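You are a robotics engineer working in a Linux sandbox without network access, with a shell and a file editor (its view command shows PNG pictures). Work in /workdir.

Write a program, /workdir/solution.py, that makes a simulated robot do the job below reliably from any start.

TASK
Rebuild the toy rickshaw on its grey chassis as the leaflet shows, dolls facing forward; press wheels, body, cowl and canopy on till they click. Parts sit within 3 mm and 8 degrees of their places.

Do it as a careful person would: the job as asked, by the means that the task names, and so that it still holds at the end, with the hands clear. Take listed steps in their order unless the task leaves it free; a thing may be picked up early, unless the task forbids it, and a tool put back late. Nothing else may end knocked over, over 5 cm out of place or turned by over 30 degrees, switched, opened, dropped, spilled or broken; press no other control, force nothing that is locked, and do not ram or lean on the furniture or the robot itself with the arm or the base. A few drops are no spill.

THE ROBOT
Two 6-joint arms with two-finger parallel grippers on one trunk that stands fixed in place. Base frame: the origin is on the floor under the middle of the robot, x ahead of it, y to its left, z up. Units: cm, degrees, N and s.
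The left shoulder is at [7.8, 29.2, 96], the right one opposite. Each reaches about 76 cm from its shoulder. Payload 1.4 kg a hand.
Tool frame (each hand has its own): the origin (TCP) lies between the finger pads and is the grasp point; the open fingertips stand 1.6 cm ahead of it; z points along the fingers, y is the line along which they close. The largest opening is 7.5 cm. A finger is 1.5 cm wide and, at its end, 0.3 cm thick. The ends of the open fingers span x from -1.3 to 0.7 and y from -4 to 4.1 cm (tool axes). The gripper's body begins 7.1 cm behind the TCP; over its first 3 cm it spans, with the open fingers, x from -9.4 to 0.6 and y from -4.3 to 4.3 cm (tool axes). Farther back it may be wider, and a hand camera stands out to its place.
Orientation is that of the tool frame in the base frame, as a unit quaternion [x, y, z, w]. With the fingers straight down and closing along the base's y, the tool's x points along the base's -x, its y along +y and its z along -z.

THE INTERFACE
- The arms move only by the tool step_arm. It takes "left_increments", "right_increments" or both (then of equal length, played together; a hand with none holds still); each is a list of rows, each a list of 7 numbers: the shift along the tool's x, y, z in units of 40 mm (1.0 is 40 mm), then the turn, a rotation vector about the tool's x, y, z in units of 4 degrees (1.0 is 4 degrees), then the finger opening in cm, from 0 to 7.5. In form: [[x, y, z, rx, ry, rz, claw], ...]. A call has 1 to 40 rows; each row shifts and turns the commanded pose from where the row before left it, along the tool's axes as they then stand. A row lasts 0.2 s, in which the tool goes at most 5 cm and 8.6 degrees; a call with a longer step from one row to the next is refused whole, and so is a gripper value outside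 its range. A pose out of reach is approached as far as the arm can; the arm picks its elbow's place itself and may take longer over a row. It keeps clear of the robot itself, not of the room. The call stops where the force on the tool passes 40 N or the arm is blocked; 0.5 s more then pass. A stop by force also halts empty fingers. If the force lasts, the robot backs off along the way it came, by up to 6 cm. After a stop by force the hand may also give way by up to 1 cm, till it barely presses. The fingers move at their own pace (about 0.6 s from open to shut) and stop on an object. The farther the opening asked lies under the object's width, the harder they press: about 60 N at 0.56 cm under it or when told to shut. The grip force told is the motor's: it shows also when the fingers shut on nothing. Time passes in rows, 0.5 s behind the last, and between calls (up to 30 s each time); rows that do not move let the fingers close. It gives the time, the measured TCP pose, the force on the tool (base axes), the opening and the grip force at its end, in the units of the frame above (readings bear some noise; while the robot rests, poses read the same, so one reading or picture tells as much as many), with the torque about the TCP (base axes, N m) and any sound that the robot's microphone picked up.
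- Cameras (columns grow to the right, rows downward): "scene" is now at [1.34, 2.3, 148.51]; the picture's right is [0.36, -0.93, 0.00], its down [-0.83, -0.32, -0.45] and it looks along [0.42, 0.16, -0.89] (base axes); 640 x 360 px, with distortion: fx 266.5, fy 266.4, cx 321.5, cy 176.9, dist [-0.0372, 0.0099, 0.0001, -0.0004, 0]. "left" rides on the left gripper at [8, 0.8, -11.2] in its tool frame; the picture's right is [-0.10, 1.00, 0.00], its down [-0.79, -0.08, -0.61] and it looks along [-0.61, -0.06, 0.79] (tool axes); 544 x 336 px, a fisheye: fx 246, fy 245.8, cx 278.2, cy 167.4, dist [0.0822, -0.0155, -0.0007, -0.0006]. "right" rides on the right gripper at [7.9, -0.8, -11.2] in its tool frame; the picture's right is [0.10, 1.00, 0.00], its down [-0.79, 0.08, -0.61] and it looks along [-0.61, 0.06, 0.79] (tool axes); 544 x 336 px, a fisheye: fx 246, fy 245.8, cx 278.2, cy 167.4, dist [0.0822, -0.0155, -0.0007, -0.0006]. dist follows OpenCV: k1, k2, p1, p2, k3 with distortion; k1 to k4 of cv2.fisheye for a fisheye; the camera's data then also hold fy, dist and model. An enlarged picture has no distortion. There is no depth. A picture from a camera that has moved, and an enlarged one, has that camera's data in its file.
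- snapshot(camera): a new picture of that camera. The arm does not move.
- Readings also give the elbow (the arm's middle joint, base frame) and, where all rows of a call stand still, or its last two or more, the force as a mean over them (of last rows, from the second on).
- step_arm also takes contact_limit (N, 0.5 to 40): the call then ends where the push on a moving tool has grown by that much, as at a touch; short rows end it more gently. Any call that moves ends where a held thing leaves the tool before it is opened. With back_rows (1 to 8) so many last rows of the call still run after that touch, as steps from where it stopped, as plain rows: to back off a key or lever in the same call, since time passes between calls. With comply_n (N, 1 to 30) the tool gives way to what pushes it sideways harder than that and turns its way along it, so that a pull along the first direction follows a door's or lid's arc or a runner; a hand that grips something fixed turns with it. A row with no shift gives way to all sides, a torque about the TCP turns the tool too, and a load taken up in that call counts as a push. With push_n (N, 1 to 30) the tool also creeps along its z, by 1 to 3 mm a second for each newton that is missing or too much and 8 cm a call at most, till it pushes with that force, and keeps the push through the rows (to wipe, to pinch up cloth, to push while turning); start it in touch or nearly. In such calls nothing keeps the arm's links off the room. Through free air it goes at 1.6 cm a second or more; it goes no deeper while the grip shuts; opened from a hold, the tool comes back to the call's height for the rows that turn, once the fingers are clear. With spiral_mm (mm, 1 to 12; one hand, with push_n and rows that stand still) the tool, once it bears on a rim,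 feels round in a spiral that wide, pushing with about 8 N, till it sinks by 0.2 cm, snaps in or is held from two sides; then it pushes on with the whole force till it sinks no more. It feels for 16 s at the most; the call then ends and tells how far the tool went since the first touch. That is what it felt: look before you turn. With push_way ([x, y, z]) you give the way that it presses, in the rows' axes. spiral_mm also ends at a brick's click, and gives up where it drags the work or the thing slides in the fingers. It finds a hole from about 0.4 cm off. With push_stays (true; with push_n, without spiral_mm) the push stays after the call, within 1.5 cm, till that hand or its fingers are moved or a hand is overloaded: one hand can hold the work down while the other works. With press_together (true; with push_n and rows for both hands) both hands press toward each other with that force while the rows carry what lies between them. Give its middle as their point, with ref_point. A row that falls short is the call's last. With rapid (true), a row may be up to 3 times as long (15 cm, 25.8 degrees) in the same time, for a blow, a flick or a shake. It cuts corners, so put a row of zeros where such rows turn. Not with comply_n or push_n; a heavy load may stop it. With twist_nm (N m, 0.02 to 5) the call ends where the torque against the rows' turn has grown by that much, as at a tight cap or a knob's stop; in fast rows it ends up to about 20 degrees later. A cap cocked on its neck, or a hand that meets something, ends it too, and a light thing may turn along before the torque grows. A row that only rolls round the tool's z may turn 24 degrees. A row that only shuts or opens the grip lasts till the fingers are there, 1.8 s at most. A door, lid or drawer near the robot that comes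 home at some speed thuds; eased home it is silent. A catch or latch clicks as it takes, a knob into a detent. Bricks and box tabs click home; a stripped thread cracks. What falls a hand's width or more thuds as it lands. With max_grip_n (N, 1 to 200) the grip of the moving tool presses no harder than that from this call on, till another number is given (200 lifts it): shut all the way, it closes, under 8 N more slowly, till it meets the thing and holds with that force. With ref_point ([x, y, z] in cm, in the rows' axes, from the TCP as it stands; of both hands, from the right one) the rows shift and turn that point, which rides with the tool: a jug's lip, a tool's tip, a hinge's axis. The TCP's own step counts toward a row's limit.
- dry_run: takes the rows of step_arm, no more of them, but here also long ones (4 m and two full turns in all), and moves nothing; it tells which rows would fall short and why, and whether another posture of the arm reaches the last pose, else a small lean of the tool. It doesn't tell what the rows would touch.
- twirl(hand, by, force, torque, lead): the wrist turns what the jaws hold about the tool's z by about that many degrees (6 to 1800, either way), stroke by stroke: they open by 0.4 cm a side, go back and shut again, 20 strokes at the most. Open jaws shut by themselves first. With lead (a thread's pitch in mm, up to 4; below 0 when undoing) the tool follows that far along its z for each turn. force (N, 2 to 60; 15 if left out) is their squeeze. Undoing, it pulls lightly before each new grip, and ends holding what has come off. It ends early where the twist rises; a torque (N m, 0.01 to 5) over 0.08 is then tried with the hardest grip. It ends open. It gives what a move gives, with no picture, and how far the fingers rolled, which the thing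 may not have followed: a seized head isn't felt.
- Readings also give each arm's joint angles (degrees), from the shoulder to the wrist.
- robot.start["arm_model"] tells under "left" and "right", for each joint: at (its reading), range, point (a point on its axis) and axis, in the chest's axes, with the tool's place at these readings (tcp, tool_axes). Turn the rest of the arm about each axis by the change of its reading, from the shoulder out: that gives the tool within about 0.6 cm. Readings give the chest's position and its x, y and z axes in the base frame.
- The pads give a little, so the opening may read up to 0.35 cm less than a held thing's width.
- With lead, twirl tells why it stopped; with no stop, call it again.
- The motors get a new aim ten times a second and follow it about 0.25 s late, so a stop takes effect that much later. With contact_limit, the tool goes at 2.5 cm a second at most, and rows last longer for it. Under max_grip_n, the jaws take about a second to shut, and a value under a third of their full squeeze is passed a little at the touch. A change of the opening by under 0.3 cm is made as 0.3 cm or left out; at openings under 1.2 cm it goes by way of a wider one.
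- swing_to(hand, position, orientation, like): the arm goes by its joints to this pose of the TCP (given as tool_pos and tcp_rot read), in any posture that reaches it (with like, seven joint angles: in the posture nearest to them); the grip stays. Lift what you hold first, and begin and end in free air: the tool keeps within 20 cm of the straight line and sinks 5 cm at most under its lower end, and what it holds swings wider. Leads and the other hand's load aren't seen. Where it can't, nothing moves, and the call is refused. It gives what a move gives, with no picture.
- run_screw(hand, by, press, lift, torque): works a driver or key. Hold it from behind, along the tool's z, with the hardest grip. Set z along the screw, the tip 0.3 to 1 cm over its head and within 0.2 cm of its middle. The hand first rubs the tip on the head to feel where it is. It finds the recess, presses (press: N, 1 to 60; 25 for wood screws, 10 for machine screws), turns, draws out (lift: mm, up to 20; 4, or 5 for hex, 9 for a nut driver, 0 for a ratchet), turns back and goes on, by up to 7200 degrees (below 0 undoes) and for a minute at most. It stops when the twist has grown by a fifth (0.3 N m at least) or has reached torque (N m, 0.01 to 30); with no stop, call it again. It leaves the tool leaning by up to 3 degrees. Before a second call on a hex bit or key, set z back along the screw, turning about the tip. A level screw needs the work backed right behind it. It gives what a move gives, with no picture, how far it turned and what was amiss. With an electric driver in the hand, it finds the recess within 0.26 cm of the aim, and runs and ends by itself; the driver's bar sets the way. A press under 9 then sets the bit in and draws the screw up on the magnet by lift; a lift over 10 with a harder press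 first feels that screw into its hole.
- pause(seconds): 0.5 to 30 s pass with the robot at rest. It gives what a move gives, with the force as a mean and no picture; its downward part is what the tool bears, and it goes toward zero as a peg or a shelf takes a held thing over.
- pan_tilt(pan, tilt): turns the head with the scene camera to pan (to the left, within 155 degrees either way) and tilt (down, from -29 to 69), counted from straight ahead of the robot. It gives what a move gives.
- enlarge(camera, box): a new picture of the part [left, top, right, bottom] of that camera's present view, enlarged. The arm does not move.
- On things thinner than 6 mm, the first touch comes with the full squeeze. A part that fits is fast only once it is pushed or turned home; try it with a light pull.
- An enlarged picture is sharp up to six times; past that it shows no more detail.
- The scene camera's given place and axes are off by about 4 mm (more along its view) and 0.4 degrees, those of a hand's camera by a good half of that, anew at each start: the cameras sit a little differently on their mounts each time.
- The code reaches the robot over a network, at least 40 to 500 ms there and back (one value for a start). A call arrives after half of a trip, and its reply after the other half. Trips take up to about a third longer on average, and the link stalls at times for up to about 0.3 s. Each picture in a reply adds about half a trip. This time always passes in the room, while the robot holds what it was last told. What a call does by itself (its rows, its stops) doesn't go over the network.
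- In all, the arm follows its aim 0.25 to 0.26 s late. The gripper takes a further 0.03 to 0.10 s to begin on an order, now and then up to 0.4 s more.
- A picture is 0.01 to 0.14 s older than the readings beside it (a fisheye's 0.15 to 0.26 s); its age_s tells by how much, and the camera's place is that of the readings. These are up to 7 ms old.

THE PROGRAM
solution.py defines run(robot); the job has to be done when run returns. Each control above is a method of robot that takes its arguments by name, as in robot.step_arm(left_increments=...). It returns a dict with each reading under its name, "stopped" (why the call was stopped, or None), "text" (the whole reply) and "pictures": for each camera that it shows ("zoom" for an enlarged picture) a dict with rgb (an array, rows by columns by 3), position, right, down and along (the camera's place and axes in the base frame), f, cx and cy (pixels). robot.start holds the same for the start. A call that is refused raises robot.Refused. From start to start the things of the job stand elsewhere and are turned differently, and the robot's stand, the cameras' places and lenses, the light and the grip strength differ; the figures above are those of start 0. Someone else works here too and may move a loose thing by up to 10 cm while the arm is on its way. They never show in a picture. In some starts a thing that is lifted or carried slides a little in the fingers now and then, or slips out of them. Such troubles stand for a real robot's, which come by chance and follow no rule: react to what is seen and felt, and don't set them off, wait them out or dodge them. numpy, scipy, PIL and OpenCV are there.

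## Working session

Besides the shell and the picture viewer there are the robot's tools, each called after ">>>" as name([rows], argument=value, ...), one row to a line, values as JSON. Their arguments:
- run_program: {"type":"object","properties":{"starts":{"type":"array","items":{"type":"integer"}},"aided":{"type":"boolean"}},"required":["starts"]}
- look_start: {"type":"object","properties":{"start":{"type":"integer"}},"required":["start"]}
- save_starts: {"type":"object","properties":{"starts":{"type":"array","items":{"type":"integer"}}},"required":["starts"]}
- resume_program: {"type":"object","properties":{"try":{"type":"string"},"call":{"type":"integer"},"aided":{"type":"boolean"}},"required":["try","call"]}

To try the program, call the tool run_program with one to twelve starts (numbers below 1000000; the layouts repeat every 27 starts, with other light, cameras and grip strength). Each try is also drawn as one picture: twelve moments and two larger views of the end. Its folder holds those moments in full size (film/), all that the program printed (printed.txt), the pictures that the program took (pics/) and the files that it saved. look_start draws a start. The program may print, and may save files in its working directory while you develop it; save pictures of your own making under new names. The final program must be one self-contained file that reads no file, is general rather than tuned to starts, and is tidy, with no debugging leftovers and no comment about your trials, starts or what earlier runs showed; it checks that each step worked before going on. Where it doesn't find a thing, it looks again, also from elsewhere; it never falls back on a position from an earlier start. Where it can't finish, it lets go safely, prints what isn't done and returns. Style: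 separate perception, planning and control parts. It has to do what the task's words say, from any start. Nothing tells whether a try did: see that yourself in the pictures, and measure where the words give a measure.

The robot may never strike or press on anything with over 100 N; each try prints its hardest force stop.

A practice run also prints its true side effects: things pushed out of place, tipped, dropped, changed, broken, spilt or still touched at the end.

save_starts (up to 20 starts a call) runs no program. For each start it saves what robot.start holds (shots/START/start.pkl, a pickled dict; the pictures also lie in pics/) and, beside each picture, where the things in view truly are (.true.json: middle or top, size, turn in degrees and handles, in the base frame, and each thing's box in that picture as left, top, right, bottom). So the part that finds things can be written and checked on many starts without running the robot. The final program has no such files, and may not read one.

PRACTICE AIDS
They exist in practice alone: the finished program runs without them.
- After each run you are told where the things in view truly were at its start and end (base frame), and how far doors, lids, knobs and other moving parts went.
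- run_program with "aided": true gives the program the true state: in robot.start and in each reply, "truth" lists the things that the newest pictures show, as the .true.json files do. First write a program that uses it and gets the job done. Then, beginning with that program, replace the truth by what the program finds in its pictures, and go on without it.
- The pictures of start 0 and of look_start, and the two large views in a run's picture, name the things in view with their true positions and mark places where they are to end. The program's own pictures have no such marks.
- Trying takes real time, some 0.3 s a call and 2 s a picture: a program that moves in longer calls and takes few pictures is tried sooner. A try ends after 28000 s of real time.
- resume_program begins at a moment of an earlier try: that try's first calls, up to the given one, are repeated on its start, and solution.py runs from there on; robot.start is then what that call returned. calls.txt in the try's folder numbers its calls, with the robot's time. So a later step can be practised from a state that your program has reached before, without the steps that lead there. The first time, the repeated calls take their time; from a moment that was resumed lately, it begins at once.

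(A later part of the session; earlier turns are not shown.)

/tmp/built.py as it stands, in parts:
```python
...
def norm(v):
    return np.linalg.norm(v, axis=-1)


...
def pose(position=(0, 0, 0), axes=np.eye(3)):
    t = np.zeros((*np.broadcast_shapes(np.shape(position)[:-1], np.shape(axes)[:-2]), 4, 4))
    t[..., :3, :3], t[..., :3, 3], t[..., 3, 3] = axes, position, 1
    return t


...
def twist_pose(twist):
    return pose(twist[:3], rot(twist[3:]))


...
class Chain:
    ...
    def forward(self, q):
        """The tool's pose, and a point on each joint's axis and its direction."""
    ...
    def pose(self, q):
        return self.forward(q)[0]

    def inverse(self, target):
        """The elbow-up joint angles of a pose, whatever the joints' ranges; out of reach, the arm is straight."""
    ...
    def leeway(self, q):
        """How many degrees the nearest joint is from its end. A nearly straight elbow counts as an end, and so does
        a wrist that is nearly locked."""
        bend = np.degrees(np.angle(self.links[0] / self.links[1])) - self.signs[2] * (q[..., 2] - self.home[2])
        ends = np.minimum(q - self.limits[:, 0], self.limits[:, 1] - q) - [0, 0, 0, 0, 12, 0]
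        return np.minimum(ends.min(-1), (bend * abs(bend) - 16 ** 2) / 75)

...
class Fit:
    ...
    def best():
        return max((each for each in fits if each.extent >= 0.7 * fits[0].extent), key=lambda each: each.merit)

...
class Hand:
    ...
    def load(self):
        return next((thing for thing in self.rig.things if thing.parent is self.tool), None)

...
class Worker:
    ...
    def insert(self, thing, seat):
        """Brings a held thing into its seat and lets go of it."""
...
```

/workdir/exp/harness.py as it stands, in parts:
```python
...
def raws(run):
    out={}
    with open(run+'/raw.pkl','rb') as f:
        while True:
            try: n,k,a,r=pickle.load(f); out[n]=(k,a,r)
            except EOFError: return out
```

>>> run_program(starts=[59,61,64,65,66,67], aided=true)

```text
start 59: the program ran to its end; ended at 1193 s after 902 calls; force stops 0; side effects: none; picture: runs/047_start59/film.png
truly, at the start (base frame, cm): rickshaw chassis middle [49.9, 11.8, 75.0], turned 16.0 degrees; rear bench middle [59.9, 44.5, 76.4], turned -71.0 degrees; passenger doll middle [62.5, 36.9, 76.4], turned -71.0 degrees; driver seat middle [48.3, -0.6, 76.0], turned -84.0 degrees; driver doll middle [45.7, -19.8, 76.4], turned -172.0 degrees; handlebar middle [50.6, -24.3, 74.9], turned -2.0 degrees; toy suitcase middle [46.4, -14.6, 75.2], turned 147.0 degrees; rickshaw wheel middle [46.7, 52.1, 74.9], turned -71.0 degrees; rickshaw wheel middle [49.0, 45.5, 74.9], turned -71.0 degrees; rickshaw wheel middle [51.3, 38.9, 74.9], turned -71.0 degrees; rickshaw wheel middle [53.6, 32.2, 74.9], turned -71.0 degrees; rear body middle [56.8, 53.6, 76.0], turned -71.0 degrees; front cowl middle [58.6, -0.9, 75.7], turned -84.0 degrees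; rickshaw canopy middle [56.1, -13.4, 77.6], turned -81.0 degrees; white parts tray middle [54.5, -11.2, 74.8], turned -84.0 degrees; cream parts tray middle [55.6, 44.0, 74.7], turned -71.0 degrees
truly, at the end (base frame, cm): rickshaw chassis middle [46.3, 14.6, 76.0], turned -180.0 degrees; rear bench middle [52.0, 14.5, 79.1], turned -180.0 degrees; passenger doll middle [51.6, 14.5, 80.4], turned -179.0 degrees; driver seat middle [45.2, 14.6, 77.8], turned -180.0 degrees; driver doll middle [45.1, 14.6, 80.2], turned -179.0 degrees; handlebar middle [42.8, 14.5, 79.3], turned 0.0 degrees; toy suitcase middle [49.4, 14.6, 85.3], turned 180.0 degrees; rickshaw wheel middle [39.2, 15.5, 75.7], turned 0.0 degrees; rickshaw wheel middle [39.2, 13.5, 75.7], turned 0.0 degrees; rickshaw wheel middle [51.0, 17.7, 75.7], turned -179.0 degrees; rickshaw wheel middle [51.0, 11.5, 75.7], turned -180.0 degrees; rear body middle [50.4, 14.6, 77.8], turned -180.0 degrees; front cowl middle [40.8, 14.5, 77.6], turned -180.0 degrees; rickshaw canopy middle [47.6, 14.6, 82.1], turned -180.0 degrees; cream parts tray middle [55.6, 44.0, 74.7], turned -71.0 degrees; white parts tray middle [54.5, -11.2, 74.8], turned -84.0 degrees
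True 1 1
peak MB 587

start 61: the program ran to its end; ended at 1261 s after 886 calls; force stops 0; side effects: none; picture: runs/047_start61/film.png
truly, at the start (base frame, cm): rickshaw chassis middle [39.2, 6.1, 75.0], turned 8.0 degrees; rear bench middle [55.3, 34.5, 76.4], turned -94.0 degrees; passenger doll middle [54.8, 26.5, 76.4], turned -94.0 degrees; driver seat middle [44.4, -10.3, 76.0], turned -93.0 degrees; driver doll middle [39.1, -23.0, 76.4], turned -106.0 degrees; handlebar middle [43.7, -35.7, 75.7], turned -55.0 degrees; toy suitcase middle [41.9, -28.2, 75.2], turned 96.0 degrees; rickshaw wheel middle [46.0, 46.6, 74.9], turned -94.0 degrees; rickshaw wheel middle [45.6, 39.7, 74.9], turned -94.0 degrees; rickshaw wheel middle [45.1, 32.7, 74.9], turned -94.0 degrees; rickshaw wheel middle [44.7, 25.7, 74.9], turned -94.0 degrees; rear body middle [55.9, 44.1, 76.0], turned -94.0 degrees; front cowl middle [54.5, -12.2, 75.7], turned -93.0 degrees; rickshaw canopy middle [52.9, -23.8, 77.6], turned 58.0 degrees; white parts tray middle [48.9, -21.7, 74.8], turned -93.0 degrees; cream parts tray middle [51.2, 35.8, 74.7], turned -94.0 degrees
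truly, at the end (base frame, cm): rickshaw chassis middle [40.9, 3.4, 76.0], turned 178.0 degrees; rear bench middle [46.6, 3.1, 79.1], turned 178.0 degrees; passenger doll middle [46.3, 3.1, 80.4], turned 179.0 degrees; driver seat middle [39.8, 3.4, 77.8], turned 178.0 degrees; driver doll middle [39.7, 3.3, 80.2], turned 179.0 degrees; handlebar middle [37.5, 3.5, 79.4], turned -2.0 degrees; toy suitcase middle [43.9, 3.3, 85.3], turned 178.0 degrees; rickshaw wheel middle [33.9, 4.6, 75.7], turned 178.0 degrees; rickshaw wheel middle [33.8, 2.6, 75.7], turned -2.0 degrees; rickshaw wheel middle [45.8, 6.3, 75.7], turned -2.0 degrees; rickshaw wheel middle [45.6, 0.1, 75.7], turned -2.0 degrees; rear body middle [45.1, 3.2, 77.8], turned 178.0 degrees; front cowl middle [35.4, 3.5, 77.6], turned 178.0 degrees; rickshaw canopy middle [42.3, 3.3, 82.1], turned 179.0 degrees; cream parts tray middle [51.2, 35.8, 74.7], turned -94.0 degrees; white parts tray middle [48.9, -21.7, 74.8], turned -93.0 degrees
True 1 1
peak MB 603

start 64: the program ran to its end; ended at 1295 s after 920 calls; force stops 0; side effects: none; picture: runs/047_start64/film.png
truly, at the start (base frame, cm): rickshaw chassis middle [55.3, 7.3, 75.0], turned -76.0 degrees; rear bench middle [53.2, 33.4, 76.4], turned -89.0 degrees; passenger doll middle [53.4, 25.4, 76.4], turned -89.0 degrees; driver seat middle [41.5, -12.1, 76.0], turned -85.0 degrees; driver doll middle [46.7, -19.8, 76.4], turned -64.0 degrees; handlebar middle [37.7, -25.2, 75.7], turned -130.0 degrees; toy suitcase middle [47.2, -25.7, 75.2], turned -63.0 degrees; rickshaw wheel middle [43.0, 44.7, 74.9], turned -89.0 degrees; rickshaw wheel middle [43.1, 37.7, 74.9], turned -89.0 degrees; rickshaw wheel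 middle [43.2, 30.7, 74.9], turned -89.0 degrees; rickshaw wheel middle [43.4, 23.7, 74.9], turned -89.0 degrees; rear body middle [53.0, 43.1, 76.0], turned -89.0 degrees; front cowl middle [51.8, -12.5, 75.7], turned -85.0 degrees; rickshaw canopy middle [56.5, -38.2, 77.5], turned -75.0 degrees; cream parts tray middle [49.0, 34.3, 74.7], turned -89.0 degrees; white parts tray middle [47.7, -22.8, 74.8], turned -85.0 degrees
truly, at the end (base frame, cm): rickshaw chassis middle [40.8, 2.7, 76.0], turned -178.0 degrees; rear bench middle [46.5, 2.8, 79.1], turned -178.0 degrees; passenger doll middle [46.1, 2.8, 80.4], turned -179.0 degrees; driver seat middle [39.7, 2.7, 77.8], turned -178.0 degrees; driver doll middle [39.6, 2.7, 80.2], turned -178.0 degrees; handlebar middle [37.4, 2.6, 79.4], turned -178.0 degrees; toy suitcase middle [43.8, 2.7, 85.3], turned 2.0 degrees; rickshaw wheel middle [33.7, 3.4, 75.7], turned -178.0 degrees; rickshaw wheel middle [33.8, 1.5, 75.7], turned 2.0 degrees; rickshaw wheel middle [45.4, 5.9, 75.7], turned 2.0 degrees; rickshaw wheel middle [45.6, -0.2, 75.7], turned -178.0 degrees; rear body middle [45.0, 2.8, 77.8], turned -178.0 degrees; front cowl middle [35.3, 2.5, 77.6], turned -178.0 degrees; rickshaw canopy middle [42.1, 2.7, 82.1], turned -178.0 degrees; cream parts tray middle [49.0, 34.3, 74.7], turned -89.0 degrees; white parts tray middle [47.7, -22.8, 74.8], turned -85.0 degrees
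True 1 1
peak MB 577

start 65: the program ran to its end; ended at 1179 s after 759 calls; force stops 0; side effects: none; picture: runs/047_start65/film.png
truly, at the start (base frame, cm): rickshaw chassis middle [48.7, 5.6, 75.0], turned -26.0 degrees; rear bench middle [50.5, 34.2, 76.4], turned -81.0 degrees; passenger doll middle [51.7, 26.3, 76.4], turned -81.0 degrees; driver seat middle [37.2, -8.7, 76.0], turned -93.0 degrees; driver doll middle [33.5, -24.5, 76.4], turned -76.0 degrees; handlebar middle [57.1, -30.1, 75.3], turned 20.0 degrees; toy suitcase middle [37.1, -31.6, 75.2], turned -151.0 degrees; rickshaw wheel middle [38.8, 44.1, 74.9], turned -81.0 degrees; rickshaw wheel middle [39.9, 37.2, 74.9], turned -81.0 degrees; rickshaw wheel middle [41.0, 30.2, 74.9], turned -81.0 degrees; rickshaw wheel middle [42.1, 23.3, 74.9], turned -81.0 degrees; rear body middle [49.0, 43.8, 76.0], turned -81.0 degrees; front cowl middle [47.4, -10.5, 75.7], turned -93.0 degrees; rickshaw canopy middle [46.5, -26.1, 77.6], turned -93.0 degrees; white parts tray middle [41.8, -20.1, 74.8], turned -93.0 degrees; cream parts tray middle [46.2, 34.6, 74.7], turned -81.0 degrees
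truly, at the end (base frame, cm): rickshaw chassis middle [35.5, 4.4, 76.0], turned 180.0 degrees; rear bench middle [41.1, 4.4, 79.1], turned -180.0 degrees; passenger doll middle [40.8, 4.3, 80.4], turned -180.0 degrees; driver seat middle [34.4, 4.4, 77.8], turned -180.0 degrees; driver doll middle [34.2, 4.4, 80.2], turned -180.0 degrees; handlebar middle [32.1, 4.3, 79.3], turned 0.0 degrees; toy suitcase middle [38.5, 4.4, 85.3], turned 180.0 degrees; rickshaw wheel middle [28.4, 5.3, 75.7], turned 0.0 degrees; rickshaw wheel middle [28.4, 3.4, 75.7], turned 0.0 degrees; rickshaw wheel middle [40.2, 1.3, 75.7], turned 0.0 degrees; rear body middle [39.6, 4.3, 77.8], turned -180.0 degrees; front cowl middle [30.0, 4.4, 77.5], turned 180.0 degrees; rickshaw canopy middle [36.8, 4.4, 82.1], turned 180.0 degrees; cream parts tray middle [46.2, 34.6, 74.7], turned -81.0 degrees; white parts tray middle [41.8, -20.1, 74.8], turned -93.0 degrees
True 1 1
peak MB 578

start 66: the program ran to its end; ended at 1350 s after 866 calls; force stops 0; side effects: none; picture: runs/047_start66/film.png
truly, at the start (base frame, cm): rickshaw chassis middle [52.8, 9.1, 75.0], turned 92.0 degrees; rear bench middle [54.8, 38.5, 76.4], turned -95.0 degrees; passenger doll middle [54.0, 30.5, 76.4], turned -95.0 degrees; driver seat middle [42.7, -5.4, 76.0], turned -90.0 degrees; driver doll middle [46.2, -15.3, 76.4], turned 38.0 degrees; handlebar middle [56.7, -12.0, 75.7], turned 94.0 degrees; toy suitcase middle [39.5, -30.0, 75.2], turned -178.0 degrees; rickshaw wheel middle [45.8, 50.8, 74.9], turned -95.0 degrees; rickshaw wheel middle [45.2, 43.8, 74.9], turned -95.0 degrees; rickshaw wheel middle [44.6, 36.9, 74.9], turned -95.0 degrees; rickshaw wheel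 middle [44.0, 29.9, 74.9], turned -95.0 degrees; rear body middle [55.6, 48.0, 76.0], turned -95.0 degrees; front cowl middle [52.9, -6.7, 75.7], turned -90.0 degrees; rickshaw canopy middle [51.5, -31.8, 77.5], turned -125.0 degrees; white parts tray middle [47.9, -16.5, 74.8], turned -90.0 degrees; cream parts tray middle [50.7, 39.8, 74.7], turned -95.0 degrees
truly, at the end (base frame, cm): rickshaw chassis middle [39.8, 8.2, 76.0], turned -178.0 degrees; rear bench middle [45.5, 8.4, 79.1], turned -178.0 degrees; passenger doll middle [45.2, 8.4, 80.4], turned -177.0 degrees; driver seat middle [38.7, 8.1, 77.8], turned -178.0 degrees; driver doll middle [38.6, 8.1, 80.2], turned -179.0 degrees; handlebar middle [36.4, 8.1, 79.4], turned -178.0 degrees; toy suitcase middle [42.8, 8.3, 85.3], turned 2.0 degrees; rickshaw wheel middle [32.7, 8.9, 75.7], turned 2.0 degrees; rickshaw wheel middle [32.8, 7.0, 75.7], turned 1.0 degrees; rickshaw wheel middle [44.4, 11.4, 75.7], turned -178.0 degrees; rickshaw wheel middle [44.6, 5.3, 75.7], turned 2.0 degrees; rear body middle [44.0, 8.3, 77.8], turned -178.0 degrees; front cowl middle [34.3, 8.0, 77.6], turned -178.0 degrees; rickshaw canopy middle [41.1, 8.2, 82.1], turned -178.0 degrees; cream parts tray middle [50.7, 39.8, 74.7], turned -95.0 degrees; white parts tray middle [47.9, -16.5, 74.8], turned -90.0 degrees
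True 1 1
peak MB 477

start 67: the program ran to its end; ended at 1402 s after 1265 calls; force stops 0; side effects: none; picture: runs/047_start67/film.png
truly, at the start (base frame, cm): rickshaw chassis middle [42.0, 6.2, 75.0], turned -96.0 degrees; rear bench middle [53.5, 32.8, 76.4], turned -87.0 degrees; passenger doll middle [53.9, 24.8, 76.4], turned -87.0 degrees; driver seat middle [41.9, -10.2, 76.0], turned -89.0 degrees; driver doll middle [59.8, -21.1, 76.0], turned 38.0 degrees; handlebar middle [44.9, -16.3, 75.7], turned 158.0 degrees; toy suitcase middle [42.1, -31.4, 75.2], turned -89.0 degrees; rickshaw wheel middle [43.0, 43.8, 74.9], turned -87.0 degrees; rickshaw wheel middle [43.3, 36.8, 74.9], turned -87.0 degrees; rickshaw wheel middle [43.6, 29.8, 74.9], turned -87.0 degrees; rickshaw wheel middle [43.9, 22.8, 74.9], turned -87.0 degrees; rear body middle [53.1, 42.4, 76.0], turned -87.0 degrees; front cowl middle [52.2, -11.4, 75.7], turned -89.0 degrees; rickshaw canopy middle [53.2, -30.0, 77.5], turned 4.0 degrees; cream parts tray middle [49.3, 33.6, 74.7], turned -87.0 degrees; white parts tray middle [47.2, -21.3, 74.8], turned -89.0 degrees
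truly, at the end (base frame, cm): rickshaw chassis middle [40.8, 3.8, 76.0], turned 180.0 degrees; rear bench middle [46.6, 3.8, 79.1], turned -180.0 degrees; passenger doll middle [46.2, 3.8, 80.4], turned 180.0 degrees; driver seat middle [39.8, 3.9, 77.8], turned 180.0 degrees; driver doll middle [39.7, 3.9, 80.2], turned 180.0 degrees; handlebar middle [37.4, 3.9, 79.4], turned -179.0 degrees; toy suitcase middle [44.0, 3.9, 85.3], turned -1.0 degrees; rickshaw wheel middle [33.8, 4.8, 75.7], turned 0.0 degrees; rickshaw wheel middle [33.8, 2.9, 75.7], turned 1.0 degrees; rickshaw wheel middle [45.6, 6.9, 75.7], turned 180.0 degrees; rickshaw wheel middle [45.6, 0.7, 75.7], turned 0.0 degrees; rear body middle [45.0, 3.8, 77.8], turned -180.0 degrees; front cowl middle [35.4, 3.8, 77.6], turned -179.0 degrees; rickshaw canopy middle [42.2, 3.9, 82.1], turned 179.0 degrees; cream parts tray middle [49.3, 33.6, 74.7], turned -87.0 degrees; white parts tray middle [47.2, -21.3, 74.8], turned -90.0 degrees
True 1 1
peak MB 555
```

```bash
cd /workdir; for s in 59 61 64 65 66 67; do echo "== $s"; grep -E "PRINT|Traceback|Error|STOP|SHORT|SOUND.*(pop|thud)" runs/047_start$s/log.txt | cut -c1-170 | head -24; grep SEATS runs/047_start$s/log.txt | tail -1 | cut -c1-260; done
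```

```text
== 59
PRINT 902 The rickshaw is built.
  SEATS 900 sea 0.05/0 ben 0.02/0 han 0.05/0 dri 0.09/1 pas 0.05/1 sui 0.06/0 TRUE sea y0 ben y0 han y0 dri y1 pas y1 can y0 sui y0
== 61
   STOP 228 stopped in row 6 (right hand): the held thing left the tool; the commanded pose is now the measured one
PRINT 228 Trying to mount wheel 3: the chassis slipped out of the right hand
PRINT 886 The rickshaw is built.
  SEATS 884 sea 0.04/0 ben 0.05/0 han 0.06/1 dri 0.05/2 pas 0.06/2 sui 0.05/1 TRUE sea y0 ben y0 han y0 dri y1 pas y1 can y1 sui y0
== 64
   STOP 645 stopped in row 2 (left hand): the force on the tool changed by as much as was asked; the commanded pose now lies on the row's line, as far along as th
PRINT 920 The rickshaw is built.
  SEATS 918 sea 0.06/0 ben 0.05/0 han 0.03/0 dri 0.12/1 pas 0.04/1 sui 0.06/0 TRUE sea y0 ben y0 han y0 dri y0 pas y-1 can y0 sui y0
== 65
   STOP 80 stopped in row 4 (left hand): the force on the tool changed by as much as was asked; the commanded pose now lies on the row's line, as far along as th
PRINT 82 Trying to mount wheel 1: the chassis was not gripped as planned
   STOP 87 stopped in row 5 (left hand): the force on the tool changed by as much as was asked; the commanded pose now lies on the row's line, as far along as th
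PRINT 89 Trying to mount wheel 1: the chassis was not gripped as planned
PRINT 759 The rickshaw is built.
  SEATS 757 sea 0.04/0 ben 0.04/1 han 0.06/1 dri 0.02/1 pas 0.06/1 sui 0.04/0 TRUE sea y0 ben y0 han y0 dri y0 pas y0 can y0 sui y0
== 66
PRINT 116 Trying to mount wheel 1: the chassis was not gripped as planned
   STOP 121 stopped in row 4 (left hand): the force on the tool changed by as much as was asked; the commanded pose now lies on the row's line, as far along as th
PRINT 123 Trying to mount wheel 1: the chassis was not gripped as planned
PRINT 864 Trying to mount the suitcase: the handlebar does not sit right
PRINT 866 Not done: mount the handlebar
  SEATS 864 sea 0.05/0 ben 0.05/0 han LOST 0.07/0 dri 0.09/1 pas 0.05/1 sui 0.05/0 TRUE sea y0 ben y0 han y0 dri y-1 pas y1 can y0 sui y0
== 67
   SHORT 147 out of reach, approached as far as the arm can: row 1 (row 1: joint 4 at its end (1 is at the shoulder); short by 1.4 cm and 5.0 degrees)
   SHORT 168 out of reach, approached as far as the arm can: row 1 (row 1: joint 4 at its end (1 is at the shoulder); short by 0.3 cm and 1.0 degrees)
   SHORT 184 out of reach, approached as far as the arm can: row 1 (row 1: joint 4 at its end (1 is at the shoulder); short by 0.9 cm and 3.0 degrees)
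   SHORT 213 out of reach, approached as far as the arm can: row 1 (row 1: joint 4 at its end (1 is at the shoulder); short by 0.7 cm and 2.0 degrees)
   SHORT 243 out of reach, approached as far as the arm can: row 1 (row 1: joint 4 at its end (1 is at the shoulder); short by 0.6 cm and 2.0 degrees)
   SHORT 269 out of reach, approached as far as the arm can: row 1 (row 1: joint 4 at its end (1 is at the shoulder); short by 1.3 cm and 4.0 degrees)
   SHORT 293 out of reach, approached as far as the arm can: row 1 (row 1: joint 4 at its end (1 is at the shoulder); short by 1.2 cm and 2.0 degrees)
PRINT 297 Trying to mount wheel 1: the wheel does not go home
   SHORT 324 out of reach, approached as far as the arm can: row 1 (row 1: joint 4 at its end (1 is at the shoulder); short by 0.9 cm and 2.0 degrees)
   SHORT 345 out of reach, approached as far as the arm can: row 1 (row 1: joint 4 at its end (1 is at the shoulder); short by 0.7 cm and 2.0 degrees)
   SHORT 395 out of reach, approached as far as the arm can: row 1 (row 1: joint 4 at its end (1 is at the shoulder); short by 0.5 cm and 2.0 degrees)
   SHORT 421 out of reach, approached as far as the arm can: row 1 (row 1: joint 4 at its end (1 is at the shoulder); short by 1.4 cm and 5.0 degrees)
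   SHORT 462 out of reach, approached as far as the arm can: row 1 (row 1: joint 4 at its end (1 is at the shoulder); short by 0.7 cm and 2.0 degrees)
   SHORT 497 out of reach, approached as far as the arm can: row 1 (row 1: joint 4 at its end (1 is at the shoulder); short by 1.2 cm and 4.0 degrees)
   SHORT 527 out of reach, approached as far as the arm can: row 1 (row 1: joint 4 at its end (1 is at the shoulder); short by 1.3 cm and 4.0 degrees)
PRINT 532 Trying to mount wheel 1: the wheel does not go home
   SHORT 593 out of reach, approached as far as the arm can: row 1 (row 1: joint 4 at its end (1 is at the shoulder); short by 0.6 cm and 2.0 degrees)
PRINT 667 Trying to mount wheel 3: the wheel is not where it was
   STOP 950 stopped in row 3 (left hand): the force on the tool changed by as much as was asked; the commanded pose now lies on the row's line, as far along as th
PRINT 1265 The rickshaw is built.
  SEATS 1263 sea 0.08/1 ben 0.06/1 han 0.07/1 dri 0.05/0 pas 0.10/1 sui 0.05/1 TRUE sea [-0.3 -0.1 -0. ] y0 ben y0 han y1 dri [-0.2 -0.1 -0. ] y0 pas y0 can y-1 sui [-0.2 -0.1 -0. ] y-1
```

View /workdir/runs/047_start65/film.png

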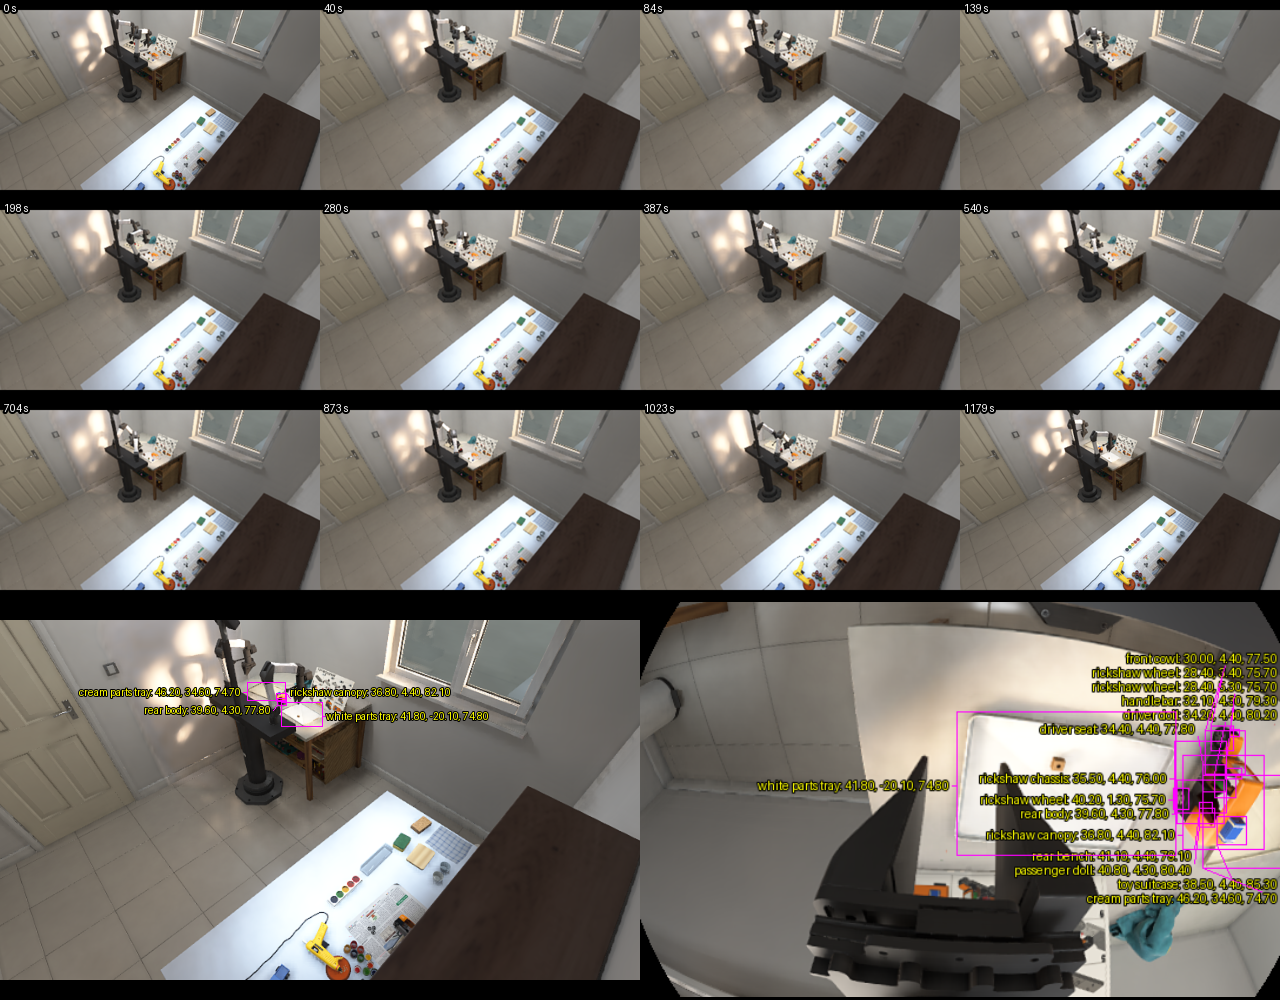

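```bash
cd /workdir; cat exp/lg.sh; L=200 W=90 bash exp/lg.sh 047_start67 100 190 | cut -c1-190; python - <<'E'
import sys; sys.path.insert(0,'exp')
import harness as H, numpy as np
R=H.raws('runs/047_start67')
for n in list(range(128,150)):
    k,a,r=R[n]
    if k=='step_arm': print(n,np.round(r['left_joint angles'],0),np.round(r['right_joint angles'],0),np.round(r['left_contact_force']),np.round(r['right_contact_force']))
import pickle,glob
j=pickle.load(open('runs/047_start67/state_0.pkl','rb')); print(j.rig.hands[0].chain.limits.T)
E
```

```text
# lg.sh RUN_START [from to]  summary, or the full log between two calls
f=/workdir/runs/${1/_/_start}/log.txt
if [ -z "$2" ]; then echo "== $1"; grep -E "CHECKPOINT|PRINT|STOP|SOUND|MISSED|BLOCKED|SHORT|Error|END|CHEAT|  put |hand_over|pushed.*False" $f | sed -E 's/CHECKPOINT/CP/; s/ clock.*//; s/ +/ /g; s/ at \[.*//; s/ ag .*//; s/Trying to [^:]*://; s/PRINT/!!/' | cut -c1-${W:-70} | awk '{printf "%s%s",($1=="CP"?"\n":" |"),$0}' | cut -c1-${L:-600}; echo
else awk -v a=$2 -v b=$3 '{for(i=1;i<=NF&&i<5;i++) if($i ~ /^[0-9]+$/){n=$i;break}; if(n>=a&&n<=b) print}' $f | sed -E 's/ +/ /g; s/\[ /[/g; s/ \]/]/g' | cut -c1-${W:-170}; fi
128 [ 22.  39.   0.  70.  57.  78. -71.] [  41.   58.    0.  108.  -69.   79. -106.] [-1.  0. -1.] [-0. -1. -0.]
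131 [ 22.  39.   0.  70.  56.  78. -71.] [  41.   58.    0.  108.  -69.   79. -106.] [ 1. -0.  1.] [-0.  0. -0.]
132 [ 22.  39.   0.  70.  56.  78. -71.] [  41.   58.    0.  108.  -69.   79. -106.] [1. 1. 0.] [-2. -1. -0.]
133 [ 22.  40.   0.  70.  56.  78. -71.] [  41.   58.    0.  108.  -69.   79. -106.] [-0. -0. -0.] [-1. -0. -0.]
134 [ 22.  40.   0.  70.  55.  78. -71.] [  41.   58.    0.  108.  -69.   79. -106.] [-1.  1.  0.] [-1. -0. -0.]
135 [ 22.  40.   0.  71.  55.  78. -71.] [  40.   58.    0.  108.  -69.   79. -106.] [ 0. -1.  2.] [-0.  1. -2.]
136 [ 22.  40.   0.  71.  55.  78. -71.] [  40.   58.    0.  109.  -68.   79. -106.] [-0.  0.  1.] [ 1.  1. -3.]
137 [ 22.  40.   0.  71.  54.  78. -71.] [  41.   58.    0.  108.  -68.   79. -106.] [1. 0. 2.] [-0. -1. -2.]
138 [ 22.  40.   0.  71.  54.  78. -71.] [  41.   58.    0.  108.  -68.   79. -106.] [-1.  0.  2.] [-0. -1. -2.]
139 [ 22.  40.   0.  72.  54.  78. -71.] [  41.   58.    0.  108.  -68.   79. -106.] [-1.  0.  4.] [ 1.  0. -4.]
140 [ 22.  40.   0.  72.  53.  78. -70.] [  40.   59.    0.  108.  -69.   78. -106.] [-1.  0.  4.] [ 1.  1. -6.]
141 [ 22.  40.   0.  72.  53.  78. -70.] [  40.   58.    0.  109.  -68.   79. -106.] [-2.  0.  8.] [ 2.  0. -9.]
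142 [ 22.  40.   0.  72.  53.  78. -70.] [  40.   58.    0.  109.  -68.   79. -106.] [-2.  1.  8.] [  2.  -2. -10.]
143 [ 23.  40.   0.  72.  53.  78. -70.] [  40.   58.    0.  109.  -68.   79. -106.] [-3.  1.  9.] [  2.  -1. -12.]
144 [ 23.  41.   0.  72.  53.  78. -70.] [  40.   58.    0.  108.  -69.   79. -106.] [-3.  1. 13.] [  1.  -2. -12.]
145 [ 23.  41.   0.  72.  53.  78. -70.] [  41.   58.    0.  109.  -69.   79. -106.] [-4.  2. 14.] [  2.  -1. -14.]
146 [ 23.  41.   0.  72.  52.  78. -70.] [  41.   58.    0.  109.  -68.   79. -106.] [-3.  1. 18.] [  5.  -1. -21.]
147 [ 23.  41.   0.  73.  52.  78. -70.] [  41.   58.    0.  109.  -68.   80. -106.] [-3.  2. 20.] [  1.  -3. -18.]
148 [ 23.  41.   0.  72.  52.  78. -70.] [  40.   58.    0.  109.  -67.   79. -106.] [-4.  2. 19.] [  2.  -2. -21.]
149 [ 22.  40.   0.  69.  57.  77. -72.] [  40.   57.    0.  108.  -71.   78. -106.] [-2. -0. 14.] [  3.  -1. -16.]
[[-148.  -88.    2.  -88.    2. -118.]
 [ 173.  118.  133.   88.  178.  118.]]awk: fatal: cannot open file `/workdir/runs/047_startstart67/log.txt' for reading: No such file or directory
```

```bash
cd /workdir; W=120 bash exp/lg.sh 047_67 118 186; echo ...; W=120 bash exp/lg.sh 047_67 575 610
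```

```text
 grip 118 left 0 -> 3.24 53.7 [-1.7 -0.9 0.]
 see 120 l wheel ag 0.97 ext 11 sur 1.0 [0.03 0.09 0.02 0.93 -0.53 -2.39]
 make_way 120 left
 get_free 120 left
 see 123 r chassis ag 0.82 0.82 0.81 ext 34 sur 0.6 [-0.03 -0.01 -0.02 0.02 0.26 -0.02]
 see 125 l chassis ag 0.81 0.80 0.81 ext 12 sur 0.7 [0.02 -0.04 0.07 -0.28 0.5 0.02]
 see 125 l wheel ag 0.90 ext 8 sur 0.1 [0. 0.01 -0.01 0.04 -0.12 -0.14]
 see 126 r chassis ag 0.94 ext 11 sur 0.4 [0. 0. 0. 0.07 0.01 0.03]
 see 126 r wheel ag 0.82 0.83 0.88 ext 6 sur 0.8 [0.04 0.03 -0.16 -0.21 0.09 -0.08]
 see 129 l chassis ag 0.79 0.79 0.81 ext 11 sur 0.6 [-0.02 -0.02 0.02 -0.11 0.05 -0.01]
 see 129 l wheel ag 0.92 ext 9 sur 0.1 [-0. 0. -0. 0.06 -0.05 -0.1]
 see 130 r chassis ag 0.93 ext 11 sur 0.3 [0. 0. 0. 0.04 0. 0.02]
 see 130 r wheel ag 0.93 ext 3 sur 0.4 [-0.01 0. 0.01 0.04 0.02 0.12]
 push 131 wheel off [0.01 0. 0.93 -0.09 0.01 0.18]
 132 [0.02 -0.05 0.69 -0.09 0.01 0.18] F [-0.4 -0.89 -0.16]
 133 [-0. -0.02 0.52 -0.28 0.03 0.21] F [1.06 -0.49 -0.61]
 134 [-0.01 0.05 0.24 -0. -0.31 0.08] F [0.9 -1.43 -0.13]
 135 [0. -0.01 0.16 -0.19 0.05 0.] F [0.38 0.51 0.78]
 136 [-0.02 -0.03 0.04 -0.34 0.18 -0.14] F [0.74 -0.37 0.81]
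 137 [0.08 -0.13 0.12 -0.18 0.6 0.3] F [-0.28 0.08 0.92]
 138 [0.03 -0.1 0. -0.02 0.9 0.42] F [1. -0.57 1.69]
 139 [-0.01 0.02 -0.09 -0.14 0.86 0.3] F [1.41 -0.54 3.23]
 140 [-0.04 0.23 -0.3 -0.13 0.35 -0.26] F [1.32 -0.11 3.84]
 141 [-0.09 0.17 -0.47 0.12 0.49 0.] F [2.13 0.51 7.28]
 142 [-0.01 0.13 -0.61 0.23 0.63 0.16] F [2.53 0.04 7.92]
 143 [0.02 0.15 -0.74 0.02 0.63 0.32] F [2.58 -0.01 8.89]
 144 [-0.01 0.16 -0.87 0.29 0.36 0.43] F [3.17 0.27 12.33]
 145 [0.05 0.03 -1. -0.24 -0.09 0.39] F [4.12 -0.08 13.35]
 146 [-0.02 -0.17 -1.33 -0.11 0.62 0.61] F [3.16 2.51 17.39]
 SHORT 147 out of reach, approached as far as the arm can: row 1 (row 1: joint 4 at its end (1 is at the shoulder); shor
 147 [0.08 -0.12 -1.27 -0.07 1.12 0.74] F [3.3 1.79 20.06]
 148 [0.06 0.02 -1.53 -0.01 1.01 0.43] F [3.59 1.58 18.26]
 pushed 148 False
 see 150 l chassis ag 0.51 0.66 0.69 0.68 ext 14 sur 1.4 [-0.16 -0.18 -0.25 -3.72 0.04 0.81]
 see 150 l wheel ag 0.92 ext 8 sur 0.2 [0.01 0.01 -0.01 0.67 -0.43 -0.02]
 see 151 r chassis ag 0.83 0.85 0.88 ext 10 sur 2.4 [-0.09 0.04 0.25 1.58 -0.56 -0.4]
 see 151 r wheel MISSED ag 0.04 0.33 0.53 ext 2 sur 0.0 [-0. 0. 0. -0. -0. 0.]
 see 154 l chassis ag 0.75 0.76 0.77 ext 11 sur 2.8 [-0.23 -0.05 -0.14 0.14 0.51 -0.11]
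 see 154 l wheel ag 0.92 ext 8 sur 0.1 [-0. -0. 0. 0.02 -0.03 -0.03]
 see 155 r chassis ag 0.83 0.89 0.90 ext 10 sur 1.0 [-0. 0.01 0. 0.5 0. -0.1]
 see 155 r wheel hidden ag 0.26 ext 1 sur 1.1 [0. 0. 0. 0. 0. 0.]
 see 160 l chassis ag 0.76 0.77 0.77 ext 10 sur 1.3 [-0.08 0.03 -0.05 0.22 0.2 -0.11]
 see 160 l wheel ag 0.92 ext 8 sur 0.1 [-0. -0. 0. 0.07 -0.05 -0.04]
 see 161 r chassis ag 0.83 0.87 0.88 ext 10 sur 0.6 [0. 0. 0. 0.17 -0.01 -0.06]
 see 161 r wheel MISSED ag 0.17 0.66 0.87 ext 2 sur 0.5 [-0. 0. -0. 0. 0. -0.]
 push 165 wheel off [0.19 0. -0.14 0.47 -3.32 0.33]
 166 [0.21 -0.03 -0.15 0.31 -2.87 0.28] F [-0.71 0.2 -0.38]
 167 [0.21 -0.04 -0.26 0.14 -2.33 0.12] F [-1.51 1.6 -0.01]
 SHORT 168 out of reach, approached as far as the arm can: row 1 (row 1: joint 4 at its end (1 is at the shoulder); shor
 168 [0.19 -0.03 -0.2 -0.14 -1.96 0.08] F [-0.36 -0. 0.88]
 169 [0.05 -0.12 0.13 -0.64 -1.27 0.34] F [0.88 -0.37 -2.7]
 pushed 169 False
 see 171 l chassis ag 0.67 0.84 0.85 0.83 ext 10 sur 2.2 [-0.15 0.06 -0.13 1.42 0.5 -0.5]
 see 171 l wheel ag 0.91 ext 9 sur 0.1 [0. 0. 0. 0.18 -0.11 -0.01]
 see 172 r chassis ag 0.87 ext 11 sur 1.0 [-0. 0.01 0.02 -0.25 -0.41 0.09]
 see 172 r wheel hidden ag 0.95 ext 1 sur 0.6 [0. 0. -0. 0. 0. 0.]
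 see 174 l chassis ag 0.84 0.89 0.90 ext 10 sur 1.4 [-0.07 0.04 -0.02 0.41 0.09 -0.18]
 see 174 l wheel ag 0.95 ext 9 sur 0.1 [-0. -0. 0. 0.01 0.01 -0.02]
 see 175 r chassis ag 0.87 ext 11 sur 0.5 [-0.01 0. 0. -0.14 -0.04 0.03]
 see 175 r wheel hidden ag 0.95 ext 1 sur 0.5 [-0. 0. 0. -0. -0. 0.]
 push 178 wheel off [0.04 -0.22 0.28 0.4 -1.36 0.52]
 179 [-0.03 -0.15 0.22 0.3 -1.1 0.2] F [0.87 -1.06 0.68]
 180 [0.01 -0.11 0.17 0.26 -0.97 -0.01] F [1.16 0.84 0.83]
 181 [0.06 -0.24 0.27 0.19 -0.29 0.56] F [0.74 0.65 1.08]
 182 [0.01 -0.25 0.15 0.08 -0.47 0.25] F [1.76 -0.37 2.73]
 183 [0.06 -0.16 0.06 0.28 -0.12 0.53] F [1.43 -0.26 4.11]
 SHORT 184 out of reach, approached as far as the arm can: row 1 (row 1: joint 4 at its end (1 is at the shoulder); shor
 184 [0.15 -0.13 0.04 0.14 0.41 0.29] F [0.89 0.84 4.23]
 185 [0.07 -0.23 0.42 -0.24 0.59 0.13] F [2.06 -1.26 0.36]
 186 [0.01 -0.17 0.56 -0.26 0.79 -0.11] F [3.84 -0.25 -3.09]
 pushed 186 False
...
 push 576 wheel off [0.01 -0.03 0.99 -0.06 0.1 -0.04]
 577 [0.03 -0.02 0.92 -0.07 0.1 -0.04] F [0.92 -2.19 -1.45]
 578 [0.02 0.02 0.73 -0.09 0.2 -0.14] F [0.54 -1.52 -0.29]
 579 [0.1 0.01 0.49 0.01 -0.16 -0.13] F [0.74 -2.44 0.08]
 580 [0.03 0.01 0.25 0.02 -0.13 -0.1] F [1.23 -1.56 0.34]
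 581 [0.01 0. 0.2 0.02 -0.13 -0.1] F [1.46 -1.75 0.49]
 582 [0.02 0.03 0.15 0.05 -0.05 -0.19] F [0.77 -1.11 0.31]
 583 [0.07 -0.01 0.16 -0.37 0.46 0.04] F [2.17 -2.66 1.25]
 584 [0.08 -0.11 0.04 -0.22 0.38 0.36] F [1.98 -2.91 1.97]
 585 [-0.02 0.03 -0.09 -0.4 0.51 -0.09] F [1.71 -3.42 3.27]
 586 [0.08 -0.08 -0.14 -0.36 0.84 -0.05] F [-0.41 -0.45 5.27]
 587 [0.03 -0.13 -0.26 -0.74 0.36 0.44] F [3.33 -2.71 5.83]
 588 [0.02 0.09 -0.44 -0.64 -0. -0.46] F [1.49 -0.08 9.06]
 589 [0.02 -0.06 -0.62 -1. 0.08 0.05] F [2.75 0.26 10.82]
 590 [0.01 -0.14 -0.92 -0.37 0.27 0.01] F [2.6 0.71 12.78]
 591 [0.03 -0.17 -1.04 -0.07 0.33 0.15] F [3.67 -0.19 14.88]
 592 [0.14 -0.26 -1.14 -0.59 0.46 0.4] F [4.2 -0.3 15.84]
 SHORT 593 out of reach, approached as far as the arm can: row 1 (row 1: joint 4 at its end (1 is at the shoulder); shor
 SOUND 593 snap
 593 [0.21 -0.3 -1.3 -1.52 0.17 0.61] F [2.64 0.81 18.74]
 594 [0. -0.34 -0.98 -1.88 0.56 0.7] F [3.79 0.93 13.93]
 595 [-0.15 -0.24 -0.67 -1.95 0.51 0.39] F [4.44 0.43 9.52]
 596 [-0.18 -0.3 -0.45 -1.68 0.71 0.8] F [4.58 -0.81 7.16]
 597 [-0.19 -0.27 -0.17 -1.79 0.99 0.82] F [3.25 -0.84 3.66]
 598 [-0.16 -0.32 -0.09 -1.73 1.38 0.59] F [0.13 -1.72 2.]
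 pushed 598 True
 grip 600 left 4.33 -> 4.34 0.0 [-0.7 0.2 -0.5]
 SEATED 601 wheel seen [-0.17 -0.31 -0.06 -1.73 1.38 0.59] truth ([52.2, 12.8, 88.0], 119.0, 15) ([54.3, 7.4, 85.3], -65
CHECKPOINT mount_wheel_2 call 601 clock 604.6 cpu 123
 take 601 wheel left w 3.4 at [0. 0.27 0.25] z [0. 0. -1.] x [0. -1. 0.] 
 see 603 l wheel ag 0.99 ext 14 sur 1.4 [-0.31 0.01 0.08 0.55 0.14 0.]
 see 605 l wheel ag 1.00 ext 13 sur 1.0 [-0.04 -0.04 -0. 0.28 0.08 -0.03]
 grip 608 left 0 -> 3.29 54.4 [0.7 -0.2 2.9]
 see 610 l wheel ag 0.99 ext 11 sur 0.4 [-0.01 0.04 -0. 0.07 0.07 -0.59]
```

```bash
cd /workdir; cat > /tmp/stiff.py <<'E'
import sys,re,pickle; sys.path.insert(0,'/workdir/exp')
import harness as H, numpy as np
from job import *
rows=[];peak=[]
for s in(59,61,64,65,66,67):
    d=f'/workdir/runs/047_start{s}'; R=H.raws(d); job=pickle.load(open(d+'/state_0.pkl','rb')); log=open(d+'/log.txt').read()
    for m in re.finditer(r'push (\d+) wheel',log):
        n0=int(m[1]); 
        while R[n0][0]!='step_arm': n0-=1
        for h in job.rig.hands:
            def read(r): return pose(r[h.side+'_tool_pos'],Rotation.from_quat(r[h.side+'_tcp_rot']).as_matrix())
            aim=read(R[n0][2]); f0=np.array(R[n0][2][h.side+'_contact_force']); n=int(m[1])+1; best=None
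            while R[n][0]=='step_arm' and h.side+'_increments' in R[n][1]:
                k,a,r=R[n]
                for row in a[h.side+'_increments']: aim=aim@twist_pose(np.array(row[:6])*ROW_UNITS)
                if r.get('stopped') or 'out of reach' in r['text']: break
                q=h.chain.inverse(read(r)); F=-(np.array(r[h.side+'_contact_force'])-f0); t,p,ax=h.chain.forward(q); tau=np.cross(ax,t[:3,3]-p)@F/100
                if norm(F)>8: rows.append((h.chain.inverse(aim)-q,tau))
                if best is None or norm(F)>best[0]: best=(norm(F),h.chain.leeway(q),h.chain.leeway(h.chain.inverse(aim)),h.chain.inverse(aim)-q)
                if 'snap' in str(r.get('heard')): peak.append((s,n,h.side[0],*best)); break
                n+=1
dq,tau=np.array(rows).transpose(1,0,2)
for j in range(6): c=(dq[:,j]@tau[:,j])/(tau[:,j]@tau[:,j]); print(j,round(c,2),'deg/Nm  resid',np.std(dq[:,j]-c*tau[:,j]).round(2),'max',np.abs(dq[:,j]).max().round(1))
for p in peak:
    if p[5]<10: print(p[:3],np.round(p[3:6]),np.round(p[6]))
print(np.round([p[3] for p in peak]))
E
python /tmp/stiff.py; W=150 bash exp/lg.sh 047_65 72 96; echo; W=150 bash exp/lg.sh 047_66 108 130
```

```text
0 0.17 deg/Nm  resid 0.15 max 1.1
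1 0.14 deg/Nm  resid 0.32 max 3.5
2 0.16 deg/Nm  resid 0.43 max 2.2
3 3.85 deg/Nm  resid 1.48 max 21.5
4 3.93 deg/Nm  resid 0.91 max 12.9
5 7.02 deg/Nm  resid 1.33 max 8.7
(59, 219, 'r') [25. 19.  9.] [  0.  -4.  -1. -19.  -1.  -8.]
(59, 296, 'r') [18. 19.  5.] [  0.  -1.  -2. -18.  -1.  -6.]
(61, 202, 'l') [23.  5.  4.] [ 1.  1.  0. -0.  1.  0.]
(61, 343, 'r') [19.  9.  9.] [ 1. -0. -0.  5. -6. -8.]
(61, 394, 'r') [19. 17.  4.] [  1.  -1.   0.   4. -13.   7.]
(64, 472, 'r') [20. 14.  1.] [  1.  -1.  -0.   5. -13.   8.]
(65, 235, 'r') [24. 16.  8.] [  1.  -1.  -1. -13.  -5.  -9.]
(66, 332, 'r') [16. 15.  3.] [  0.  -2.  -0. -15.  -1.  -7.]
(66, 383, 'r') [21. 25.  7.] [  1.  -1.  -2. -19.  -6.   8.]
(67, 720, 'r') [25.  9.  1.] [  1.  -2.  -2. -19.  -3.  -8.]
(67, 768, 'r') [14. 18.  8.] [  1.  -1.  -1. -12.  -5.   5.]
[16. 17. 21. 25. 17. 18. 16. 16. 17. 17. 23. 21. 18. 19. 20. 19. 18. 10. 22. 24. 20. 18. 20. 20. 20. 19. 23. 24. 20. 21. 21. 21. 19. 19. 20. 22. 16. 16. 20. 21. 18. 17. 24. 25. 14. 14.]
 see 72 r wheel ag 0.85 ext 12 sur 1.2 [-0. -0.11 -0.13 -0.02 -0.04 -0.01]
 see 73 r wheel ag 0.93 ext 11 sur 0.6 [0.01 0. 0.01 0.16 -0.01 -0.04]
 see 74 r passenger ag 0.87 ext 19 sur 0.4 [-0. -0. 0. 0.09 -0.07 1.48]
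 trace tray 0.25 0.23 0.19 0.19
 lost level 73.63
 BRINKS 21.2/-1.0 21.0/0.5
 COMPARE 75 map [-0.8 -1. 0.3] -1.0 chassis [-0. -0.4 -0.] y1 t179; driver [-0.1 -0.2 0.] y135 t0; passenger [0.1 0.2 0.] y-52 t0; leaflet [0.2 -0.5 0
CHECKPOINT mount_wheel_1 call 75 clock 119.4 cpu 67
 take 75 chassis left w 5.0 at [7.22 0. 1.51] z [0.16 0. 0.99] x [-0.99 0. 0.16] 
 see 77 l chassis ag 0.70 0.70 0.79 ext 42 sur 2.6 [-0.52 -0.6 1. -0.21 -0.61 0.33]
 see 79 l chassis ag 0.71 0.79 0.83 0.78 ext 37 sur 2.6 [0.03 0.25 0.16 -0.46 0.74 0.16]
 STOP 80 stopped in row 4 (left hand): the force on the tool changed by as much as was asked; the commanded pose now lies on the row's line, as far al
 BLOCKED 81 left [-0. 0.03 -0.53 0.17 0.36 -0.04] [-0.4 1.9 0.]
PRINT 82 Trying to mount wheel 1: the chassis was not gripped as planned
CHECKPOINT mount_wheel_1 call 82 clock 148.3 cpu 69
 COMPARE 82 map [-0.3 -1.3 0.1] -1.7 chassis [-0.1 -0.6 -0.1] y0 t180; driver [-0.1 -0.2 0.] y135 t0; passenger [0.1 0.2 0.] y-52 t0; leaflet [0.2 -0.
 take 82 chassis left w 5.0 at [6.02 0. 1.51] z [0.16 0. 0.99] x [-0.99 0. 0.16] 
 see 84 l chassis ag 0.77 0.77 0.77 ext 37 sur 0.2 [0.01 -0.01 -0.04 -0.87 -0.04 0.18]
 see 86 l chassis ag 0.70 0.72 0.74 ext 37 sur 1.2 [-0.01 -0.03 0.08 0.12 0.14 -0.13]
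 STOP 87 stopped in row 5 (left hand): the force on the tool changed by as much as was asked; the commanded pose now lies on the row's line, as far al
 BLOCKED 88 left [-0.01 -0.06 -0.44 0.08 0.12 0.24] [-0.6 1.2 0.6]
PRINT 89 Trying to mount wheel 1: the chassis was not gripped as planned
CHECKPOINT mount_wheel_1 call 89 clock 159.8 cpu 70
 make_way 90 right
 get_free 90 right
 view 92 left True [29.33 2.98 114.76]
 LOOK 93 left [48. 3. 74.86] cpu 71
 trace leaflet 0.22 0.11 0.10 0.05
 trace tray 0.30 0.27 0.27 0.18
 see 94 l cowl ag 0.88 ext 27 sur 2.1 [0.79 -0.01 0.44 0.03 -1.16 -0.34]
 see 95 l bench ag 0.99 ext 14 sur 0.6 [-0.03 -0.02 0.12 -0.08 0.09 0.07]

 proof 108 block UNSURE 64/68 61/73 61/67 60/67 58/62 57/61 ext 4.3 [42. -19. 75.]
 proof 109 block no 29/42 29/44 29/30 29/15 ext 3.4 [46. -36. 75.]
 FOUND 109 block [42.05 -19.48 74.75] z [0. 0.01 -1.]
 lost level 73.92
 COMPARE 109 map [-0.6 0.4 0.1] 1.3 driver [-0. -0.2 -0.] y67 t0; tray [-0.1 4.2 -0.] y0 t0; LOST
CHECKPOINT mount_wheel_1 call 109 clock 177.1 cpu 89
 take 109 chassis left w 5.0 at [8.45 0. 0.15] z [-0.31 0. -0.95] x [-0.95 0. 0.31] 
 see 111 l chassis ag 0.90 ext 51 sur 1.3 [0.03 0.2 0.1 0.38 0.49 -0.27]
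 see 113 l chassis ag 0.88 ext 51 sur 0.6 [0.03 -0. 0.01 0.14 0.13 0.]
 BLOCKED 115 left [0.04 0.12 -0.34 0.04 0.04 0.07] [1.3 -0.3 2.1]
PRINT 116 Trying to mount wheel 1: the chassis was not gripped as planned
CHECKPOINT mount_wheel_1 call 116 clock 206.5 cpu 90
 COMPARE 116 map [-0.6 0.4 -0.] 1.3 driver [-0. -0.2 -0.] y67 t0; tray [-0.1 4.3 -0.] y0 t0; LOST
 take 116 chassis left w 5.0 at [10.05 0. 0.15] z [-0.31 0. -0.95] x [-0.95 0. 0.31] 
 see 118 l chassis ag 0.89 ext 38 sur 0.4 [0. 0.01 -0.06 2.12 0.47 -0.06]
 see 120 l chassis ag 0.91 ext 39 sur 0.4 [0. -0.02 0.02 0.13 0.06 0.05]
 STOP 121 stopped in row 4 (left hand): the force on the tool changed by as much as was asked; the commanded pose now lies on the row's line, as far a
 BLOCKED 122 left [0.17 0.04 -0.42 -0.66 0.09 0.23] [-0.9 1.5 2.]
PRINT 123 Trying to mount wheel 1: the chassis was not gripped as planned
CHECKPOINT mount_wheel_1 call 123 clock 217.3 cpu 91
 view 125 left True [48.54 23.28 114.94]
 LOOK 126 left [52. 5. 75.04] cpu 91
 trace leaflet 0.64 0.12 0.08 0.08
 trace tray 0.18 0.12 0.12 0.07
 see 127 l canopy ag 0.80 0.83 0.83 ext 54 sur 0.9 [-0.06 0.1 0.01 -0.21 0.06 0.37]
 see 128 l cowl ag 0.98 ext 23 sur 0.8 [-0.04 0.03 -0.02 0.04 0.14 0.]
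 see 129 l driver ag 0.88 ext 18 sur 0.6 [-0.04 -0.01 -0.04 0.11 0.09 0.25]
 see 130 l handlebar ag 0.98 ext 11 sur 0.5 [0.02 -0.01 0.03 -0.1 0.07 0.01]
```

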